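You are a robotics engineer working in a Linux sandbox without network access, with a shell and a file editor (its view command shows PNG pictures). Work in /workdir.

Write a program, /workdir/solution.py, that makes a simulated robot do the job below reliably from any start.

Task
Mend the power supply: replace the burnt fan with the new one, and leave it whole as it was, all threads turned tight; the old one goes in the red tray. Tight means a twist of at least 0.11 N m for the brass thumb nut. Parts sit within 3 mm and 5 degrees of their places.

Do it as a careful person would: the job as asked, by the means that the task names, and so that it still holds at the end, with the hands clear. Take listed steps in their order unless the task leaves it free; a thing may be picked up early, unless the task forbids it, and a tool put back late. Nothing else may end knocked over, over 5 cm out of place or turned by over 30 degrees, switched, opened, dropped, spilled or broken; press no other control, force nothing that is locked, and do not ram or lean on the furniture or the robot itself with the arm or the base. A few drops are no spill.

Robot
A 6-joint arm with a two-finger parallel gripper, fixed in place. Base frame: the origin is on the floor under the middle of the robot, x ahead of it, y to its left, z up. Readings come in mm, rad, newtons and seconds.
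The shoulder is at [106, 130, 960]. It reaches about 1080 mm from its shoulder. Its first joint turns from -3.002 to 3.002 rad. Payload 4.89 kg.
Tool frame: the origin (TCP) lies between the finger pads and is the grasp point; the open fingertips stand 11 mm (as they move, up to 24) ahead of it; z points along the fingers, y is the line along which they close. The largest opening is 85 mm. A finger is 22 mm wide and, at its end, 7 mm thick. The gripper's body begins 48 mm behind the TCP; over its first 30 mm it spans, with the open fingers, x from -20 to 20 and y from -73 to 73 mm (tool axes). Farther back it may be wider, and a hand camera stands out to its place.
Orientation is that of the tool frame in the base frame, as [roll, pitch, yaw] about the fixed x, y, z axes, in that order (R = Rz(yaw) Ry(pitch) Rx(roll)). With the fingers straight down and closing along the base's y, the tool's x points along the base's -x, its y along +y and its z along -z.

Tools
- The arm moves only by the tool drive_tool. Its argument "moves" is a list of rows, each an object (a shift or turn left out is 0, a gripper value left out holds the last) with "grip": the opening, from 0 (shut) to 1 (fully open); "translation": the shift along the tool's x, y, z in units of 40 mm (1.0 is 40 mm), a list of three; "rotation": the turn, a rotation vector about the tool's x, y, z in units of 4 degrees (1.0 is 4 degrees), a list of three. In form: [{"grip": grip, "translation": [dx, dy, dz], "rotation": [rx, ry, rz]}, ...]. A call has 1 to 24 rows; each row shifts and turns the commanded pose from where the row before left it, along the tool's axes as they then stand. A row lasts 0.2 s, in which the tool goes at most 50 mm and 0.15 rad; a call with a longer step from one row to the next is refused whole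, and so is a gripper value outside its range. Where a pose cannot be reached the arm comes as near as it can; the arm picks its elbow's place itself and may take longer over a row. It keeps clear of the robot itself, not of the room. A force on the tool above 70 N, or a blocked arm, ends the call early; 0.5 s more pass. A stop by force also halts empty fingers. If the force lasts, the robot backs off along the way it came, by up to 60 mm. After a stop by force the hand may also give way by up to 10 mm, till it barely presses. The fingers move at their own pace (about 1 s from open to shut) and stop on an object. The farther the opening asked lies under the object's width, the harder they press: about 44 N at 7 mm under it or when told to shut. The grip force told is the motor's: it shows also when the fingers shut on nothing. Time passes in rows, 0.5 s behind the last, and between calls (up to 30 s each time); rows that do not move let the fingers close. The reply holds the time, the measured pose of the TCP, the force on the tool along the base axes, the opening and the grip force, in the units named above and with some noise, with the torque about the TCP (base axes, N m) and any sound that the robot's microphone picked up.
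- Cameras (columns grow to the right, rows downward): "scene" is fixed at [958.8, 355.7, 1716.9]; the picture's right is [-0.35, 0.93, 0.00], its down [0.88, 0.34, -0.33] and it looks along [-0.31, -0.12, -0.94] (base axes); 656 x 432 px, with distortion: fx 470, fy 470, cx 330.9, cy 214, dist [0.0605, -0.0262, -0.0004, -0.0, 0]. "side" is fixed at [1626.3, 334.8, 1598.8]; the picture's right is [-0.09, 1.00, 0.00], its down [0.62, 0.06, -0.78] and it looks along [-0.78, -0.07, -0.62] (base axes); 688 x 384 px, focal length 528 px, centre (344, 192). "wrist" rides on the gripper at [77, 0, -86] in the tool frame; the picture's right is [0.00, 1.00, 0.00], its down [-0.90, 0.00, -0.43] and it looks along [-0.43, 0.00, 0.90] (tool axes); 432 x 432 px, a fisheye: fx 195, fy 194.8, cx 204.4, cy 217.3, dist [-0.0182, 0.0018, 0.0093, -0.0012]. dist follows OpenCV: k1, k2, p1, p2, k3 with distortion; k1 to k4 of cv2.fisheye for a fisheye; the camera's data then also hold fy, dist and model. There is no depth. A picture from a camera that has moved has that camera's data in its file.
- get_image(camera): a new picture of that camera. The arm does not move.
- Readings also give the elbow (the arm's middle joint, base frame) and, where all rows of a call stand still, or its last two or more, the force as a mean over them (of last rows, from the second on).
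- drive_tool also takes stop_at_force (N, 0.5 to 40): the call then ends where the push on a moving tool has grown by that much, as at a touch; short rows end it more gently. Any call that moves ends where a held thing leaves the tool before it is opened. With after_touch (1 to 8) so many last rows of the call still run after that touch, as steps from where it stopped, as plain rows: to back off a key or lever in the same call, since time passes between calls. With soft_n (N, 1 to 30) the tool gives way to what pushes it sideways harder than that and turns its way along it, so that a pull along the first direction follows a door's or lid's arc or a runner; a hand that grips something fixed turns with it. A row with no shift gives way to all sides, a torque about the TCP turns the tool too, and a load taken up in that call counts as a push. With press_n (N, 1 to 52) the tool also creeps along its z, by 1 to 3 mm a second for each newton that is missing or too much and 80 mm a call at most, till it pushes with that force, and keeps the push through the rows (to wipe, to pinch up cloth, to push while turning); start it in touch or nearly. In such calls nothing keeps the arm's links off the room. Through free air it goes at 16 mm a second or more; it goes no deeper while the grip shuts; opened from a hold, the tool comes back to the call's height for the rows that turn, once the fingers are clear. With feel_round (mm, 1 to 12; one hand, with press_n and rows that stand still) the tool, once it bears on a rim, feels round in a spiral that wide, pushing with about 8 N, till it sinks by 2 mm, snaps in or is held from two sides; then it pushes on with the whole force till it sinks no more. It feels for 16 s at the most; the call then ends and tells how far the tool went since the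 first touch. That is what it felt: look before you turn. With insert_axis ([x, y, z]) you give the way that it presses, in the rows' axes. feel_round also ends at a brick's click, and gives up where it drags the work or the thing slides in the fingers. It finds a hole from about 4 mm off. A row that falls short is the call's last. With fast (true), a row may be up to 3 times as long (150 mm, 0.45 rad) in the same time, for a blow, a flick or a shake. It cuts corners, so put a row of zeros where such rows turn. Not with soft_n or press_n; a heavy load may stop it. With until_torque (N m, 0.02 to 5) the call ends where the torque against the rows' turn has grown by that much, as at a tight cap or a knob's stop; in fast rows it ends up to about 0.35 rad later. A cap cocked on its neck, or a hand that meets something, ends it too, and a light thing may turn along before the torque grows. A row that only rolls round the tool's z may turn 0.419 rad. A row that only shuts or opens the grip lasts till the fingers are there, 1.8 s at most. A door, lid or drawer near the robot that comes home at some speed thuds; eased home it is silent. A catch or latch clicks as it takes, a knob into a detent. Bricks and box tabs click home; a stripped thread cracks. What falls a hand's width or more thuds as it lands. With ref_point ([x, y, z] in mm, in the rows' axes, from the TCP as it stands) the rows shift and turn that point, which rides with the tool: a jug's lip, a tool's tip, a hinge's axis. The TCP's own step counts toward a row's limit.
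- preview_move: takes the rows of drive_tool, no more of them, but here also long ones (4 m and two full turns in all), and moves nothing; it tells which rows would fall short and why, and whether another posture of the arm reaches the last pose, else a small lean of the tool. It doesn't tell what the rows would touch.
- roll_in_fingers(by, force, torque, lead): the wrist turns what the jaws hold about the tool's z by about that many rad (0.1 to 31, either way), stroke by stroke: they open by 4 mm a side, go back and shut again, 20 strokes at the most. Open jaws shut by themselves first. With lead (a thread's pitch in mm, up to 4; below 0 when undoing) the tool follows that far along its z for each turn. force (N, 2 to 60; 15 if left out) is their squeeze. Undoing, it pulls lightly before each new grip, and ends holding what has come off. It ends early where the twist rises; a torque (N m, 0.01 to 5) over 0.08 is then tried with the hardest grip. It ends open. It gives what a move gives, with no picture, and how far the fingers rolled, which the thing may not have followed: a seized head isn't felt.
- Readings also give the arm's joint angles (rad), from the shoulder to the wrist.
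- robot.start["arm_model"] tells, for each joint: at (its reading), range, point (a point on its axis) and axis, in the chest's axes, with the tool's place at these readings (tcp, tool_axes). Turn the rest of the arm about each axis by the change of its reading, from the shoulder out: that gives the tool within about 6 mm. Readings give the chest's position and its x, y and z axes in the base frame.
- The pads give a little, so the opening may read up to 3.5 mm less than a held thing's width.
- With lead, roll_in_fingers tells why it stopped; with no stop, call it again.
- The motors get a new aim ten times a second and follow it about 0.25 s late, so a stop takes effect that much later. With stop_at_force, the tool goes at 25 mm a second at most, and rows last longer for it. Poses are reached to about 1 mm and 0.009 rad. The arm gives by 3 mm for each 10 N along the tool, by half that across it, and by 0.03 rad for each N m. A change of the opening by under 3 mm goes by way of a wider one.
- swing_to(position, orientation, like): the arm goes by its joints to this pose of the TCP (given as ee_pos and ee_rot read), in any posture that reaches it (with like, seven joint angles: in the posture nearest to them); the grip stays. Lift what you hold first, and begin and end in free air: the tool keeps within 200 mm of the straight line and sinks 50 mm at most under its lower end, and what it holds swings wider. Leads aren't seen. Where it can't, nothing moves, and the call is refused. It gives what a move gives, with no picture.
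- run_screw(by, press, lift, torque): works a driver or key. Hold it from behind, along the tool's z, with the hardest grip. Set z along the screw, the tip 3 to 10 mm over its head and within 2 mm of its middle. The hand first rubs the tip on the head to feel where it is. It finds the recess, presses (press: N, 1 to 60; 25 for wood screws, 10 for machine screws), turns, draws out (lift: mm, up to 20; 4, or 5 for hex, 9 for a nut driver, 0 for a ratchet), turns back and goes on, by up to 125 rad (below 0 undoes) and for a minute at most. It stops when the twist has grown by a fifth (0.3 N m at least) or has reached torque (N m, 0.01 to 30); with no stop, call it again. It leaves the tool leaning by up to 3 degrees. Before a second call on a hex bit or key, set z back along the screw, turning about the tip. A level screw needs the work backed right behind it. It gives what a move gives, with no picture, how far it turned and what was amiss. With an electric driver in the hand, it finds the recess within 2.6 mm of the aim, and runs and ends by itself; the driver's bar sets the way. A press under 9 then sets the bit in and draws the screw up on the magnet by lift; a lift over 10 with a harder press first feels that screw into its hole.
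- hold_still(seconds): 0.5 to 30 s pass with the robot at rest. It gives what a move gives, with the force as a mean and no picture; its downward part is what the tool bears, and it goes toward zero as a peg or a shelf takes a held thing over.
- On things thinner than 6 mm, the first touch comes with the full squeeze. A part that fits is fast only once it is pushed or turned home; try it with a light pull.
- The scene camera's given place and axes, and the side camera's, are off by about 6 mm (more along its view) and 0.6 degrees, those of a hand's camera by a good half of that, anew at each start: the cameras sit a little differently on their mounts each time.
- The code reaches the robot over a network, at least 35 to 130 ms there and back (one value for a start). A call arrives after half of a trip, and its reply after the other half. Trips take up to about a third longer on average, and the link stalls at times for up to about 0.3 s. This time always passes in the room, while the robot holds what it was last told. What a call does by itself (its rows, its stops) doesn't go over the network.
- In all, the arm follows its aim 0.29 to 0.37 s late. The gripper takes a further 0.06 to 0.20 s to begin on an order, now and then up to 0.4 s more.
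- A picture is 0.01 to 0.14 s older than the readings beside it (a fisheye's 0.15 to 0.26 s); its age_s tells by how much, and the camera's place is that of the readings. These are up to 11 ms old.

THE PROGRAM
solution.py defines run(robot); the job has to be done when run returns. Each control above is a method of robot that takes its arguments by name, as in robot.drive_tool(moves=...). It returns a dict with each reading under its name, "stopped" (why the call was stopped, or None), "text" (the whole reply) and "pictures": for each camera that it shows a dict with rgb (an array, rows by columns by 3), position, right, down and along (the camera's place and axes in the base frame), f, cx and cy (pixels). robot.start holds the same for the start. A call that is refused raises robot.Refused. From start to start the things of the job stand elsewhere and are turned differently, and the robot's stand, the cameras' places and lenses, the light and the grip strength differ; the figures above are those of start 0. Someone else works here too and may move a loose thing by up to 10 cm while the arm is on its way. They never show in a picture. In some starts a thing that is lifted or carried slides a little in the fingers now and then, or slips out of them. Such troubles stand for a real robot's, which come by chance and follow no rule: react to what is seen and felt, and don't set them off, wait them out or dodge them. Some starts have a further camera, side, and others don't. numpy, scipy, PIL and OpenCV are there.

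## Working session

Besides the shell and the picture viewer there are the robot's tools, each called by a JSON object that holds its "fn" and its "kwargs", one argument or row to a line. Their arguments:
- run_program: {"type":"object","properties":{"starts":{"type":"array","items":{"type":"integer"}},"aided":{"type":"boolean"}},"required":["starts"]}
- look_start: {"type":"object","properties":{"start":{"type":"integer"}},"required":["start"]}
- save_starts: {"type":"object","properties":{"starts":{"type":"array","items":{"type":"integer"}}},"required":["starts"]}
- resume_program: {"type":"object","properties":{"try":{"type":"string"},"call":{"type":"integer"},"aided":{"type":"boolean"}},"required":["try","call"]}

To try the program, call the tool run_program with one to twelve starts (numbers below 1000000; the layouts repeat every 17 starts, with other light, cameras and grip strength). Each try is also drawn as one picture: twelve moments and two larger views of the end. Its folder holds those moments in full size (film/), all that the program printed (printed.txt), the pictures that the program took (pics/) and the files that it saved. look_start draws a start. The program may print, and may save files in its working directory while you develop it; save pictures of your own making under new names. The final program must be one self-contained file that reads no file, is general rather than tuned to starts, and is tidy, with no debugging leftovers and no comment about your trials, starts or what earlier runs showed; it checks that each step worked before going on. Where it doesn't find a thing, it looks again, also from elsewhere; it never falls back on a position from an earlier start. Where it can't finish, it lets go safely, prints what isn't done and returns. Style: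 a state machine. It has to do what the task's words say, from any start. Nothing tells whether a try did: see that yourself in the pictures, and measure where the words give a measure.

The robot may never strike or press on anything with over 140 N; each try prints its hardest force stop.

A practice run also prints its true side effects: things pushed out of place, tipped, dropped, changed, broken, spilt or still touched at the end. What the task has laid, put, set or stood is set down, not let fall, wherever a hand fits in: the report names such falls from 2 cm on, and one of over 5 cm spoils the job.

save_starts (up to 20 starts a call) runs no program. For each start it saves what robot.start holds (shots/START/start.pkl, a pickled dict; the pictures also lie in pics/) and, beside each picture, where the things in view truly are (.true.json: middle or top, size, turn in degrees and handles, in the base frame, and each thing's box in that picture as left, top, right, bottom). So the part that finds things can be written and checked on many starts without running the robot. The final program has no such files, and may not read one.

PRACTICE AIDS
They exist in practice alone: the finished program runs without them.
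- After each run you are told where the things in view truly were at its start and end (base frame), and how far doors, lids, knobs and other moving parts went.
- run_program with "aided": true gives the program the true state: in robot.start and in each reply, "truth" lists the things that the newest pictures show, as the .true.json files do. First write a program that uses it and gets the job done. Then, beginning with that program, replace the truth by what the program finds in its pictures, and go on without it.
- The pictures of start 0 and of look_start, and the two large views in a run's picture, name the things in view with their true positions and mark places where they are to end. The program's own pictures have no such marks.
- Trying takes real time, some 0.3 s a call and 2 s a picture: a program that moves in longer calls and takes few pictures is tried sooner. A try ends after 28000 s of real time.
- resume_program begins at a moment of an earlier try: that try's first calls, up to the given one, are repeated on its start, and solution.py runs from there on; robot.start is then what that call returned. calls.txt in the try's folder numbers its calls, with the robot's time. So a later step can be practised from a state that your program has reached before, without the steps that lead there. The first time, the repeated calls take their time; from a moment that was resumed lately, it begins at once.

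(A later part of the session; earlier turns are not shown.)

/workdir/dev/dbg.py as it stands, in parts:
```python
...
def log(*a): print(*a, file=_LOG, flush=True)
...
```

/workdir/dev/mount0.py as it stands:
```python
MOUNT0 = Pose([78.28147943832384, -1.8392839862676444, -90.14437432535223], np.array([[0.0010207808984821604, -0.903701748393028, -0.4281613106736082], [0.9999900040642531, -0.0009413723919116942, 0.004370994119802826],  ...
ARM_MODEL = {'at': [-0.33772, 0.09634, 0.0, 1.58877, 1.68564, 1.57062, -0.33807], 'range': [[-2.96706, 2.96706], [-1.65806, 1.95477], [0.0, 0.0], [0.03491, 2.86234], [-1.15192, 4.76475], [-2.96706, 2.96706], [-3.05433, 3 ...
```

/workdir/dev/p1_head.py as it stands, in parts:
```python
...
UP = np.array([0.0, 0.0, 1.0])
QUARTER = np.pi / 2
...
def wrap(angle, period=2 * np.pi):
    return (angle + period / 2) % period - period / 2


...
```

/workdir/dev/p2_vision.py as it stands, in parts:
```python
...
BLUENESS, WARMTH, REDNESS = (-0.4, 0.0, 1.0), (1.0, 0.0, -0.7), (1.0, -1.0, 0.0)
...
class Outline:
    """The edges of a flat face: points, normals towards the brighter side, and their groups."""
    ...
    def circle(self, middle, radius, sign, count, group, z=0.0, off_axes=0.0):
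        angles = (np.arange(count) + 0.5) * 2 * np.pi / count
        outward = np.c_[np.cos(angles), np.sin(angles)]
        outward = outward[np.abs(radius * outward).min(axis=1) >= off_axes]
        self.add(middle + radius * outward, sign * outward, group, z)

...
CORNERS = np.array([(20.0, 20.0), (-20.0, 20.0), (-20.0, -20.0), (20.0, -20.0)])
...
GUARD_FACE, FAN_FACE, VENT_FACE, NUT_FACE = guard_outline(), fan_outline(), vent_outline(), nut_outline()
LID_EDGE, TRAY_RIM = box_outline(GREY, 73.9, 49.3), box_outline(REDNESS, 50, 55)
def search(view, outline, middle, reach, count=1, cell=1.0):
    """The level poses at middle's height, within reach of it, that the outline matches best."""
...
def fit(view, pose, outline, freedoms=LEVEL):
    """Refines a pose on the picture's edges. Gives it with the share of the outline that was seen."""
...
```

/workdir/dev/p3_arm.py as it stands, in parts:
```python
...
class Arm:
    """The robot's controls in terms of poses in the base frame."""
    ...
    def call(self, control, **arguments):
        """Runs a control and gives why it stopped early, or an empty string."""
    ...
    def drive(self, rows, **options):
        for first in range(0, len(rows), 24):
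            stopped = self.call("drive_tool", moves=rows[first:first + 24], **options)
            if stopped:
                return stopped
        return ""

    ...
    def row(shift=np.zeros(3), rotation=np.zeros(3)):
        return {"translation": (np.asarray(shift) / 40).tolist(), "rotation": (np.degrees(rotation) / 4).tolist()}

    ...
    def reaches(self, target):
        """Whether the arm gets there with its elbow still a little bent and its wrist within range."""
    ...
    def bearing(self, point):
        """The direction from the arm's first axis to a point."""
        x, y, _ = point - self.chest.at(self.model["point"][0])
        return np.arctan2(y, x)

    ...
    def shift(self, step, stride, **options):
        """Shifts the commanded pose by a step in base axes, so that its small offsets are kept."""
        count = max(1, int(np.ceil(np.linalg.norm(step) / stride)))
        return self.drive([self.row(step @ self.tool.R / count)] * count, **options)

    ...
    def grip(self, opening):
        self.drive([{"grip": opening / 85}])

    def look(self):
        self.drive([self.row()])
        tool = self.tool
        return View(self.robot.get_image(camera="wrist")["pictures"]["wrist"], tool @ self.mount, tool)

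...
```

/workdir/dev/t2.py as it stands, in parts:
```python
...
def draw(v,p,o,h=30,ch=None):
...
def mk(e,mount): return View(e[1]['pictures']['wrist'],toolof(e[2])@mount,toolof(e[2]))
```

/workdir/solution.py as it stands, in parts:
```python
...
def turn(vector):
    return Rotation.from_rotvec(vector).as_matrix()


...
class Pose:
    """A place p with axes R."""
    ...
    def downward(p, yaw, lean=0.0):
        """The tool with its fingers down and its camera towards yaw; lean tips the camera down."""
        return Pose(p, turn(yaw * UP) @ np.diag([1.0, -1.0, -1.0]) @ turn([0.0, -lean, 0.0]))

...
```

```bash
cd /workdir; grep -v "drive 1 {}" runs/010_start0/log.txt | cut -c1-420 | sed 's/the commanded pose.*//; s/(.power sup[^)]*), //; s/(.burnt fan[^)]*)//; s/(.new fan[^)]*), //; s/(.blue fan[^)]*), //'
```

```text
  . 306.0 drive 2 {} [753.9, 454.7, 881.1] [3.141, -0.002, -0.007] F [0.1, 0.6, -0.8] Tz -0.04 w 15.0 44.1 j7 -2.716  
  . 311.6 drive 24 {} [791.2, 454.5, 880.1] [3.14, 0.0, -3.122] F [0.2, -0.1, -1.1] Tz 0.0 w 15.0 43.5 j7 0.38  
  . 313.0 drive 3 {} [796.9, 452.8, 879.9] [3.14, 0.0, 2.772] F [-0.5, -0.3, 0.7] Tz 0.03 w 15.0 43.7 j7 0.764  
  # shot 0 [('brass thu', [797.0, 453.0, 858.0], 158.0, 0), ('brass thu', [804.0, 475.0, 832.0], -21.0, 0), ]
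guard [778.23 463.8  826.  ] -21.002881646948794 0.84793776 0.7784810126582279
  # shot 1 [('brass thu', [797.0, 453.0, 858.0], 158.0, 0), ('brass thu', [804.0, 475.0, 832.0], -21.0, 0), ]
hold [ 0.86 -0.13 15.  ] 0.61 [ 2.37 -0.19 12.94] 0.64 0.5276116
  . 317.2 drive 5 {} [754.0, 453.0, 862.4] [-3.14, -0.005, 2.763] F [0.2, -0.6, -0.4] Tz 0.02 w 15.0 43.9 j7 0.794  
  . 323.6 drive 20 {'stop_at_force': 3} [753.2, 451.8, 858.1] [-3.136, -0.003, 2.766] F [-1.0, -2.4, -2.6] Tz 0.01 w 15.0 44.0 j7 0.791 stopped in row 8: the force on the tool changed by as much as was asked; 
TRIAL (0, 0) before [ 0.32 -0.17 37.4 ] touched True after [-0.01 -0.45 33.1 ] [-1.  -2.4 -2.6]
  # shot 2 [('brass thu', [753.0, 452.0, 838.0], 158.0, 0), ('brass thu', [805.0, 475.0, 832.0], -21.0, 0), ]
  . 326.4 drive 4 {} [753.7, 452.8, 867.9] [-3.14, 0.004, 2.766] F [0.2, -0.8, 0.0] Tz -0.02 w 15.0 44.1 j7 0.792  
  . 330.8 drive 20 {'stop_at_force': 3} [753.1, 451.5, 858.1] [3.138, -0.002, 2.766] F [0.9, 0.2, -0.5] Tz 0.0 w 15.0 44.2 j7 0.789 stopped in row 9: the force on the tool changed by as much as was asked; 
TRIAL (0.8, 0) before [ 0.55  0.16 37.8 ] touched True after [ 0.04 -0.52 33.1 ] [ 0.9  0.2 -0.5]
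  # shot 3 [('brass thu', [753.0, 452.0, 836.0], 158.0, 0), ('brass thu', [805.0, 475.0, 832.0], -21.0, 0), ]
  . 333.7 drive 4 {} [753.0, 451.7, 866.2] [3.136, -0.002, 2.766] F [0.3, 1.0, -0.2] Tz -0.01 w 15.0 44.3 j7 0.789  
  . 339.2 drive 20 {'stop_at_force': 3} [753.4, 454.2, 861.0] [-3.136, -0.006, 2.768] F [0.6, 0.5, -0.4] Tz -0.01 w 15.0 43.5 j7 0.791 stopped in row 9: the force on the tool changed by as much as was asked; 
TRIAL (0, 1.5) before [-0.19  1.22 38.51] touched True after [-0.76  1.86 36.01] [ 0.6  0.5 -0.4]
  # shot 4 [('brass thu', [753.0, 454.0, 839.0], 158.0, 1), ('brass thu', [804.0, 475.0, 832.0], -21.0, 0), ]
  . 342.0 drive 4 {} [754.3, 453.9, 869.4] [-3.136, -0.006, 2.768] F [0.0, -1.1, -0.1] Tz 0.02 w 15.0 43.9 j7 0.789  
  . 347.3 drive 20 {'stop_at_force': 3} [754.2, 454.4, 860.9] [3.139, 0.002, 2.768] F [0.6, -0.1, 0.6] Tz 0.02 w 15.0 43.9 j7 0.791 stopped in row 8: the force on the tool changed by as much as was asked; 
TRIAL (0, 2.5) before [ 0.02  2.43 37.7 ] touched True after [ 0.13  2.56 35.9 ] [ 0.6 -0.1  0.6]
  # shot 5 [('brass thu', [754.0, 454.0, 839.0], 158.0, 0), ('brass thu', [804.0, 475.0, 832.0], -21.0, 0), ]
  . 357.8 drive 24 {'press_n': 8, 'feel_round': 3} [752.4, 451.3, 857.9] [-3.138, -0.002, 2.767] F [-1.2, -1.6, 1.9] Tz -0.04 w 15.0 43.2 j7 0.789 stopped in row 24: it sank and bears again, or is held from two sides; 
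FELT [-0.55 -1.15 32.9 ] stopped in row 24: it sank and bears again, or is held from two sides; 
  # shot 6 [('brass thu', [752.0, 451.0, 836.0], 158.0, 0), ('brass thu', [804.0, 474.0, 832.0], -22.0, 0), ]
  . 360.6 drive 4 {} [753.0, 451.6, 866.1] [-3.14, -0.002, 2.767] F [0.2, -0.2, -0.9] Tz 0.01 w 15.0 43.7 j7 0.789  
  . 372.8 drive 20 {'stop_at_force': 3} [752.4, 451.3, 857.8] [-3.138, -0.002, 2.767] F [0.3, -0.3, -0.6] Tz 0.0 w 15.0 43.4 j7 0.789 stopped in row 12: the force on the tool changed by as much as was asked; 
TRIAL (0, 0) before [-0.27  0.35 37.8 ] touched True after [-0.55 -1.15 32.8 ] [ 0.3 -0.3 -0.6]
  # shot 7 [('brass thu', [752.0, 451.0, 836.0], 158.0, 0), ('brass thu', [804.0, 474.0, 832.0], -22.0, 0), ]
  . 379.5 drive 24 {'press_n': 8, 'feel_round': 3} [752.0, 450.0, 857.9] [3.138, 0.012, 2.765] F [1.7, 3.0, -1.3] Tz -0.04 w 15.0 44.0 j7 0.792 stopped in row 24: it sank and bears again, or is held from two sides; 
FELT [-0.07 -2.31 32.89] stopped in row 24: it sank and bears again, or is held from two sides; 
  # shot 8 [('brass thu', [752.0, 450.0, 836.0], 158.0, 0), ('brass thu', [804.0, 472.0, 832.0], -22.0, 0), ]
  . 382.3 drive 4 {} [752.0, 449.5, 865.7] [3.133, 0.012, 2.765] F [-0.9, 0.0, 0.5] Tz 0.01 w 15.0 44.2 j7 0.789  
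  # shot 9 [('brass thu', [752.0, 449.0, 844.0], 158.0, 0), ('brass thu', [804.0, 472.0, 832.0], -22.0, 0), ]
hold [ 0.76  0.17 14.99] 0.64 [ 1.98  0.12 13.37] 0.67 0.62973225
  . 401.0 drive 20 {'stop_at_force': 3} [753.1, 452.3, 861.1] [3.14, 0.005, 2.763] F [0.2, -0.5, 0.6] Tz 0.02 w 15.0 43.4 j7 0.796 stopped in row 8: the force on the tool changed by as much as was asked; 
TRIAL (0, 0) before [-0.47  0.13 37.7 ] touched True after [-0.06  0.18 36.1 ] [ 0.2 -0.5  0.6]
  # shot 10 [('brass thu', [753.0, 453.0, 839.0], 158.0, 0), ('brass thu', [804.0, 472.0, 832.0], -22.0, 0), ]
  . 422.4 roll_ 0 {'by': 12.0, 'lead': 0.7, 'torque': 0.16, 'force': 15} [752.7, 452.2, 861.0] [3.133, 0.002, -2.295] F [0.3, 0.3, 0.0] Tz -0.02 w 0.0 35.4 j7 -0.433 the grip shut on nothing fingers rolled: 1.92 | strokes: 2
ROLL the grip shut on nothing [-0.05 -0.7  36.  ]
  # shot 11 [('brass thu', [748.0, 477.0, 804.0], 25.0, 180), ('brass thu', [804.0, 472.0, 832.0], -22.0, 0), ]
  . 425.0 drive 3 {} [754.1, 451.9, 890.2] [3.133, 0.002, -2.295] F [0.4, 0.3, 0.5] Tz 0.02 w 0.0 35.2 j7 -0.435  
  # shot 12 [('brass thu', [748.0, 477.0, 804.0], 25.0, 180), ('brass thu', [804.0, 472.0, 832.0], -22.0, 0), ]
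```

```bash
cd /workdir
grep -n -E " (33[01]\.|37[23]\.|42[56]\.)" runs/010_start0/calls.txt; tail -2 runs/010_start0/calls.txt
cat > dev/e9.py <<'E'
def run(robot):
    robot.start.setdefault('arm_model', ARM_MODEL); robot.start['pictures'] = {'wrist': robot.get_image(camera='wrist')['pictures']['wrist']}
    arm = Arm(robot); arm.mount = MOUNT0
    for k in range(6):
        why = arm.call('roll_in_fingers', by=31.0, lead=0.7, torque=0.16, force=15)
        log('ROLL', why, arm.reading['text']); arm.look()
        if why: break
    arm.grip(0)
    for k in range(8):
        arm.drive([arm.row(rotation=0.03*UP)]*2, until_torque=0.3)
    arm.grip(26)
    arm.shift(30 * UP, 10); arm.look()
E
cat dev/p1_head.py dev/p2_vision.py dev/p3_arm.py dev/dbg.py dev/mount0.py dev/e9.py > solution.py
```

```text
120:120 330.8 s drive_tool
150:150 372.8 s drive_tool
151:151 373.9 s drive_tool
180:180 425.0 s drive_tool
181:181 426.1 s drive_tool
182:182 426.2 s get_image
181 426.1 s drive_tool
182 426.2 s get_image
```

{"fn": "resume_program", "kwargs": {
  "try": "010_start0",
  "call": 120,
  "aided": true
}}

```text
start 0: the program ran to its end; ended at 516 s after 23 calls; force stops 0; side effects: none; picture: runs/011_start0/film.png
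truly, at the start (base frame, mm): power supply module middle [739.0, 479.0, 791.0], turned -21.0 degrees; new fan middle [584.0, 534.0, 760.0], turned -41.0 degrees; blue fan guard middle [779.0, 464.0, 822.0], turned -21.0 degrees; brass thumb nut middle [753.0, 453.0, 832.0], turned -21.0 degrees; brass thumb nut middle [804.0, 476.0, 832.0], turned -21.0 degrees; burnt fan middle [779.0, 464.0, 808.0], turned -21.0 degrees; red tray top [881.0, 386.0, 754.0], turned -50.0 degrees
truly, at the end (base frame, mm): power supply module middle [739.0, 478.0, 791.0], turned -21.0 degrees; new fan middle [584.0, 534.0, 760.0], turned -41.0 degrees; blue fan guard middle [779.0, 463.0, 822.0], turned -21.0 degrees; brass thumb nut middle [753.0, 452.0, 832.0], turned 108.0 degrees; brass thumb nut middle [805.0, 475.0, 832.0], turned -21.0 degrees; burnt fan middle [779.0, 463.0, 808.0], turned -21.0 degrees; red tray top [881.0, 386.0, 754.0], turned -50.0 degrees; red tray middle [881.0, 386.0, 761.0], turned -50.0 degrees; iron cord middle [892.0, 650.0, 755.0]; solder reel middle [823.0, 713.0, 761.0], turned 45.0 degrees; soldering iron middle [793.0, 787.0, 789.0], turned 45.0 degrees; soldering station plug middle [1068.0, 524.0, 792.0], turned -45.0 degrees; soldering station cord middle [1039.0, 599.0, 765.0]; iron stand middle [802.0, 795.0, 779.0], turned -45.0 degrees; brass wool tip cleaner middle [896.0, 787.0, 763.0], turned -45.0 degrees; station power switch middle [1049.0, 747.0, 809.0], turned to -12.0 degrees (shut -12.0, open 12.0)
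truly, parts that move: station power switch turns from -12 (shut) to 12 (open) degrees: -12 at the start, -12 to -12 on the way, -12 at the end
```

```bash
cd /workdir; cat runs/011_start0/log.txt | cut -c1-420 | sed 's/the commanded pose.*//; s/(.power sup[^)]*), //; s/(.burnt fan[^)]*)//; s/(.new fan[^)]*), //; s/(.blue fan[^)]*), //' | grep -v -E "^(time|ee_|ft_|wrist_t|width|grasp|joint|elbow|chest)"
```

```text
  . 396.0 roll_ 0 {'by': 31.0, 'lead': 0.7, 'torque': 0.16, 'force': 15} [753.1, 451.9, 856.5] [3.138, -0.01, 0.85] F [0.1, 0.6, -0.6] Tz 0.02 w 22.9 0.1 j7 2.705  fingers rolled: 17.628 | strokes: 7
ROLL  time: 396.0
mean force: [-0.14, -0.11, -0.25]
fingers rolled: 17.628
strokes: 7
  . 397.1 drive 1 {} [753.1, 451.9, 856.5] [3.138, -0.01, 0.85] F [0.7, 0.5, 0.2] Tz -0.02 w 22.9 0.0 j7 2.705  
  # shot 0 [('brass thu', [753.0, 452.0, 834.0], -131.0, 0), ('brass thu', [805.0, 475.0, 832.0], -21.0, 0), ]
  . 460.9 roll_ 0 {'by': 31.0, 'lead': 0.7, 'torque': 0.16, 'force': 15} [752.6, 451.5, 855.0] [3.133, -0.002, 0.85] F [-0.3, 0.7, -0.2] Tz 0.01 w 22.9 0.0 j7 2.709  fingers rolled: 15.708 | strokes: 6
ROLL  time: 460.9
mean force: [-0.02, 0.21, 0.04]
fingers rolled: 15.708
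strokes: 6
  . 462.1 drive 1 {} [752.6, 451.6, 855.1] [3.133, -0.002, 0.85] F [0.9, -0.1, 0.1] Tz -0.02 w 22.9 0.1 j7 2.709  
  # shot 1 [('brass thu', [753.0, 452.0, 832.0], 49.0, 0), ('brass thu', [805.0, 475.0, 832.0], -21.0, 0), ]
  . 499.2 roll_ 0 {'by': 31.0, 'lead': 0.7, 'torque': 0.16, 'force': 15} [752.7, 451.7, 855.4] [-3.138, 0.016, -3.031] F [-0.3, 0.1, -0.3] Tz -0.01 w 23.7 0.0 j7 0.309 the twist at the wrist rose to the torque asked for fingers rolled: 4.381 | strokes: 4
ROLL the twist at the wrist rose to the torque asked for time: 499.2
mean force: [0.03, -0.3, -0.15]
fingers rolled: 4.381
strokes: 4
stopped: the twist at the wrist rose to the torque asked for
  . 500.2 drive 1 {} [752.7, 451.7, 855.4] [-3.138, 0.016, -3.031] F [-0.4, 0.0, 0.5] Tz 0.04 w 23.7 0.0 j7 0.309  
  # shot 2 [('brass thu', [753.0, 452.0, 832.0], 124.0, 0), ('brass thu', [805.0, 475.0, 832.0], -21.0, 0), ]
  . 501.8 drive 1 {} [752.7, 451.7, 855.4] [-3.136, 0.014, -3.031] F [-0.5, -0.3, 1.0] Tz 0.03 w 15.3 43.8 j7 0.307  
  . 503.0 drive 2 {'until_torque': 0.3} [752.8, 451.7, 855.4] [-3.136, 0.012, -3.086] F [-3.7, -1.7, 0.8] Tz 0.14 w 15.3 43.7 j7 0.361  
  . 504.2 drive 2 {'until_torque': 0.3} [752.8, 451.7, 855.4] [-3.136, 0.012, 3.135] F [0.4, -3.4, 1.3] Tz 0.19 w 15.3 43.8 j7 0.426  
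  . 505.5 drive 2 {'until_torque': 0.3} [752.8, 451.7, 855.4] [-3.136, 0.012, 3.077] F [-0.2, -2.3, 0.9] Tz 0.18 w 15.3 43.8 j7 0.483  
  . 506.7 drive 2 {'until_torque': 0.3} [752.7, 451.6, 855.4] [3.141, 0.014, 3.016] F [0.7, -0.2, 0.2] Tz 0.22 w 15.9 43.5 j7 0.543  
  . 507.9 drive 2 {'until_torque': 0.3} [752.7, 451.6, 855.4] [-3.14, 0.014, 2.953] F [0.3, 0.2, -0.1] Tz 0.22 w 15.9 44.0 j7 0.607  
  . 509.2 drive 2 {'until_torque': 0.3} [752.6, 451.7, 855.4] [-3.138, 0.014, 2.896] F [0.7, -2.4, 0.2] Tz 0.18 w 15.9 43.8 j7 0.663  
  . 510.4 drive 2 {'until_torque': 0.3} [752.5, 451.8, 855.3] [-3.138, 0.014, 2.834] F [-0.5, 0.2, 0.4] Tz 0.21 w 15.9 43.7 j7 0.726  
  . 511.6 drive 2 {'until_torque': 0.3} [752.5, 451.7, 855.3] [3.142, 0.019, 2.777] F [0.4, 0.5, 1.4] Tz 0.12 w 15.9 43.3 j7 0.784  
  . 513.0 drive 1 {} [752.5, 451.8, 854.6] [3.141, 0.019, 2.766] F [0.7, -0.6, -0.4] Tz 0.02 w 25.3 0.0 j7 0.796  
  . 514.5 drive 3 {} [753.6, 451.3, 884.8] [3.14, 0.019, 2.766] F [0.5, 0.2, -0.6] Tz -0.03 w 25.3 0.2 j7 0.794  
  . 515.5 drive 1 {} [753.5, 451.3, 884.8] [3.141, 0.019, 2.766] F [-0.1, 0.8, 0.9] Tz 0.03 w 25.3 0.0 j7 0.794  
  # shot 3 [('brass thu', [753.0, 452.0, 832.0], 108.0, 0), ('brass thu', [805.0, 475.0, 832.0], -21.0, 0), ]
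```

```bash
cd /workdir
cat runs/007_start3/printed.txt | cut -c1-200 | tail -22; sed -n '/def run/,$p' runs/007_start3/solution.py | tail -25
cat > dev/t15.py <<'E'
exec(open('dev/t2.py').read()+open('dev/p3_arm.py').read())
import json,glob
class Rb: pass
for s in range(17):
    r=Rb(); r.start=pickle.load(open(f'shots/{s}/start.pkl','rb')); arm=Arm(r)
    tr={t['name']:t for t in json.load(open(glob.glob(f'shots/{s}/pics/*scene.true.json')[0]))['things']}
    out=[]; t0=time.time()
    for name,z in(('blue fan guard',872),('blue fan guard',950),('new fan',872),('red tray',872),('red tray',780)):
        c=np.array(tr[name].get('centre') or tr[name]['top']); c[2]=z
        b=arm.bearing(c); d=np.array([np.cos(b),np.sin(b),0]); m=-200
        while arm.reaches(Pose.downward(c+m*d,b+np.pi)) and m<200: m+=20
        out.append(m-20)
    print(s,out,round(time.time()-t0,1))
E
python3 dev/t15.py
```

```text
grip t 27.3 pos [404.4, 730.3, 776.0] F [0.4, 0.3, -0.6] T [0.0, 0.02, 0.0] w 50.0 g 40.9 j7 0.367 stop None
INHAND 27.3 [ 0.5  0.1 16. ] 124.0 0 50.0 40.9
INHAND 28.7 [ 0.  -0.1 16. ] 124.0 1 50.0 41.4
INHAND 30.5 [-0.6  0.3 15.8] 124.0 0 50.0 41.0
go t 32.5 pos [478.5, 669.6, 879.4] F [1.4, -0.1, 0.5] T [0.06, 0.07, -0.02] w 0.0 g 33.9 j7 0.108 stop stopped in row 7: the held thing left the tool; the commande
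    err [628. 545. 880.] [-149.5  124.6   -0.6] [-0.0013  0.0031 -0.2972]
INHAND 32.5 [ 13.1  79.7 119.6] 125.0 0 0.0 33.9
INHAND 34.2 [ -5.1 -16.4 119.9] 125.0 0 0.0 33.4
go t 38.9 pos [404.8, 730.3, 793.9] F [0.8, 0.4, 0.4] T [-0.02, 0.01, -0.01] w 0.0 g 33.3 j7 0.375 stop stopped in row 9: the force on the tool changed by as much a
INHAND 38.9 [ -3.1 -13.3  33.9] 125.0 0 0.0 33.3
touch t 40.1 pos [404.8, 730.2, 793.9] F [-0.1, 0.7, 1.0] T [-0.03, 0.0, 0.02] w 0.0 g 33.3 j7 0.375 stop stopped in row 3: the force on the tool changed by as much a
grip t 42.0 pos [404.8, 730.1, 794.0] F [-0.2, 0.3, 0.1] T [-0.01, -0.05, 0.02] w 66.3 g 0.0 j7 0.375 stop None
MOVED end 43.2 new fan (array([415., 721., 760.]), np.float64(2.181661564992912)) [411. 727. 760.] 125.0
    ez = np.array([0, 0, 1.])
    def near(y, ref): return y + np.round((ref - y) / (np.pi / 2)) * np.pi / 2
    c, y = known['blue fan guard']; c = c * [1, 1, 0]
    az = np.arctan2(c[1], c[0])
    y0 = near(y, az + np.pi)
    a.go(a.p * [1, 1, 0] + 1000 * ez)
    a.turn(az + np.pi)
    a.go(c * 0.85 + 980 * ez, down(az + np.pi)); shot('high')
    for k in (0, 1, -1):
        c, y = known['blue fan guard']; c = c * [1, 1, 0]
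        a.turn(y0 + k * np.pi / 2)
        a.go(c + 865 * ez, down(y0 + k * np.pi / 2)); a.take(robot.hold_still(seconds=0.5), 'go'); shot('guard')
    a.go(c + 890 * ez); a.turn(y0); shot('guard')
    f, y = known['new fan']; f = f * [1, 1, 0]; yf = near(y, np.arctan2(f[1], f[0]) + np.pi)
    a.go(f + 870 * ez, down(yf), grip=0.78); shot('new')
    f, y = known['new fan']; f = f * [1, 1, 0]; yf = near(y, np.arctan2(f[1], f[0]) + np.pi)
    a.go(f + 870 * ez, down(yf)); a.go(f + 805 * ez, down(yf)); shot('new')
    a.go(f + 776 * ez, down(yf), step=10); a.grip(0); shot('held')
    a.go(f + 800 * ez, down(yf), step=10); shot('held')
    a.go(f + 880 * ez, down(yf), step=20); shot('held')
    a.go(c + 880 * ez, down(y0), step=20); shot('held')
    a.go(f + 880 * ez, down(yf), step=20); shot('held')
    a.go(f + 790 * ez, down(yf), step=10, stop_at_force=5); shot('held')
    a.touch(18); a.grip(66); a.go(f + 860 * ez, down(yf)); shot('end')
    a.dump()
0 [40, 20, 140, -20, 0] 0.7
1 [60, 40, 160, 0, 0] 0.7
2 [100, 80, 80, 140, 160] 0.8
3 [100, 80, 80, 140, 160] 0.8
4 [60, 40, 60, 60, 80] 0.7
5 [140, 120, 60, 40, 60] 0.8
6 [60, 40, 0, -20, -20] 0.7
7 [120, 100, 20, 60, 80] 0.8
8 [120, 100, 140, 40, 60] 0.9
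9 [180, 160, 40, 100, 120] 0.9
10 [40, 20, 60, 60, 60] 0.8
11 [140, 120, 140, 160, 160] 1.0
12 [180, 160, 100, 100, 100] 0.8
13 [60, 40, 100, 80, 80] 0.8
14 [100, 80, 180, 60, 60] 0.8
15 [80, 60, 20, 80, 80] 0.7
16 [40, 20, 0, -40, -40] 0.5
```

```bash
cd /workdir; sed -n '/def run/,$p' runs/008_start0/solution.py; grep -n "roll_in" runs/004_start0/solution.py runs/006_start0/solution.py; grep -E "^(hold|see|TRIAL)" runs/009_start0/log.txt; ls dev; cat dev/t9.py 2>/dev/null | head -40
```

```text
def run(robot):
    a = Arm(robot)
    y = np.radians(-21)
    def views(c, y, tag):
        c = np.array(c, float)
        for k, (dy, lean, off, h) in enumerate([(np.pi * 1.5, 0, 0, 60), (np.pi * 1.5, 0.3, 25, 60), (np.pi, -0.2, -25, 60), (np.pi, 0.3, 0, 60), (np.pi / 2, 0.25, 25, 60), (np.pi / 2, 0, -20, 80)]):
            R = down(y + dy, lean)
            a.go(np.r_[a.p[:2], 885]); a.go(a.p, down(np.arctan2(a.R[1, 0], a.R[0, 0]))); a.turn(y + dy)
            p = c - R[:, 2] * h + R[:, 1] * off
            a.go(np.r_[p[:2], 885], R); a.go(p, R); a.take(robot.hold_still(seconds=0.5), 'go'); a.shot(tag=tag)
    views([778.4, 463.5, 802], y, 'vent')
    views([724, 378, 815], y, 'guard')
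    views([584, 534, 790], np.radians(-41), 'new')
    a.dump()
runs/004_start0/solution.py:64:        rep = a.take(robot.roll_in_fingers(by=-12.57, lead=-0.8), 'roll'); brief(rep)
runs/006_start0/solution.py:89:        rep = a.take(robot.roll_in_fingers(by=-31, lead=-0.7), 'roll'); brief(rep)
see [778.25 463.04 798.  ] -21.44 0.9 0.73
see [584.06 534.12 770.  ] -41.12 0.89 0.93
hold [0.25 0.2  6.4 ] [-0.03 -0.03  6.78] [ 0.06 -0.41  0.02] 0.99375
TRIAL (0, 0) 0 before [-0.05 -0.24 36.72] touched False after [-0.24 -0.8  29.92] [-0.6 -0.3  0.4]
TRIAL (0.7, 0) 0 before [ 0.98  0.36 37.22] touched False after [ 1.06  0.72 29.12] [ 0.4  0.9 -0.7]
TRIAL (0, -0.7) 0 before [ 0.05 -0.54 36.92] touched False after [ 0.99 -0.3  29.62] [-1.2  1.   0. ]
TRIAL (-1.2, 0) 0 before [-0.83  0.28 37.62] touched False after [-0.28 -0.96 31.42] [ 0.1  2.5 -0.8]
TRIAL (0, 1.2) 0 before [ 0.05  0.87 35.92] touched False after [-0.36  0.28 29.32] [ 0.2  0.4 -0.5]
TRIAL (0, 0) 2 before [-0.35 -0.45 36.92] touched False after [ 0.01 -0.11 29.22] [ 1.7  0.5 -0.9]
TRIAL (1.8, 0) 0 before [ 1.72 -0.03 36.92] touched True after [ 1.25 -0.75 34.42] [-0.2 -0.1  1.6]
TRIAL (0, 2.5) 0 before [ 0.37  2.48 36.72] touched True after [ 1.2   1.73 34.82] [-0.4  0.2  1.1]
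TRIAL (0, 0) 0 before [-0.56  0.23 36.52] touched False after [-0.56  0.1  28.72] [ 2.4 -0.9  0.1]
see [778.05 463.92 818.  ] 11.2 0.64 0.59
see [723.8  378.63 758.  ] -21.56 0.89 0.85
base.py
cam.py
dbg.py
e1.py
e2.py
e3.py
e4.py
e5.py
e6.py
e7.py
e8.py
e9.py
mont.py
mount0.py
p1_head.py
p2_vision.py
p3_arm.py
t1.py
t10.py
t11.py
t12.py
t13.py
t14.py
t15.py
t2.py
t3.py
t4.py
```

```bash
cd /workdir; cat > dev/t16.py <<'E'
exec(open('dev/t2.py').read()+open('dev/mount0.py').read())
import warnings; warnings.simplefilter('ignore')
L=pickle.load(open('runs/006_start0/log.pkl','rb'))
ims=[]
for ch in ((1,0,-1),(1,0,-0.5)):
    B=Outline(ch,QUARTER,1.6)
    for c in CORNERS: B.circle(c,2.4,1,12,0)
    B.circle((0,0),8.8,1,24,1,z=-1.4); B.circle((0,0),22.3,1,60,2)
    for i in (6,7,8,9,13):
        v=mk(L[i],MOUNT0)
        t=[t for t in L[i][1]['truth'] if 'burnt' in t['name']][0]
        c=np.array(t['centre'])+10*UP
        r=search(v,B,c,60,2)
        p,q=fit(v,r[0][1],B); print(i,[(round(float(a),2),(b.p-c)[:2]) for a,b in r],p.p-c,round(np.degrees(wrap(p.yaw-np.radians(t['yaw']),QUARTER)),1),round(q,2),end=' ')
        ims.append(draw(v,p,B,h=35,ch=1))
    v=mk(L[14],MOUNT0); print('on new',search(v,B,np.array([584,534,770.]),20)[0][0])
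cv2.imwrite('v/a.png',cv2.resize(np.vstack([np.hstack(ims[r:r+5]) for r in range(0,len(ims),5)]),None,fx=.8,fy=.8))
E
python3 dev/t16.py
```

```text
6 [(0.62, array([-1.,  1.])), (0.37, array([-59., -52.]))] [-0.32  0.61  0.  ] -0.8 0.54 swell [ 0.   -0.28 -0.22] clear [0.83 0.92 0.55]
7 [(0.55, array([-1.,  0.])), (0.33, array([-59., -51.]))] [-0.28  0.12  0.  ] -0.6 0.46 swell [-0.02 -0.31 -0.04] clear [0.83 0.92 0.45]
8 [(0.54, array([-1.,  1.])), (0.25, array([-55., -22.]))] [-0.06  0.32  0.  ] -0.2 0.47 swell [-0.01 -0.16  0.39] clear [0.56 1.   0.45]
9 [(0.62, array([-1.,  0.])), (0.3, array([ 10., -12.]))] [-0.44 -0.1   0.  ] -0.9 0.45 swell [-0.03 -0.33  0.03] clear [0.75 0.92 0.5 ]
13 [(0.61, array([-1.,  0.])), (0.33, array([ 10., -12.]))] [-0.64 -0.07  0.  ] 1.1 0.35 swell [ 0.25 -0.29 -0.15] clear [0.75 0.75 0.47]
on new 0.1795728
6 [(0.65, array([-1.,  0.])), (0.38, array([ 28., -13.]))] [-0.23  0.56  0.  ] -0.6 0.49 swell [-0.14 -0.1  -0.12] clear [0.6  1.   0.67]
7 [(0.54, array([-1.,  0.])), (0.35, array([-60., -45.]))] [-0.12  0.01  0.  ] -0.2 0.51 swell [-0.08  0.04  0.1 ] clear [0.6  1.   0.57]
8 [(0.62, array([-1.,  0.])), (0.32, array([-59., -30.]))] [-0.11  0.33  0.  ] -0.2 0.65 swell [0.06 0.05 0.18] clear [0.96 1.   0.53]
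9 [(0.79, array([-1.,  0.])), (0.32, array([-34.,   5.]))] [-0.41  0.01  0.  ] -0.6 0.69 swell [-0.19 -0.08 -0.01] clear [0.98 1.   0.73]
13 [(0.77, array([-2.,  0.])), (0.34, array([-36.,   1.]))] [-1.1   0.08  0.  ] -0.2 0.64 swell [-0.13 -0.17 -0.08] clear [1.   1.   0.83]
on new 0.7499573
```

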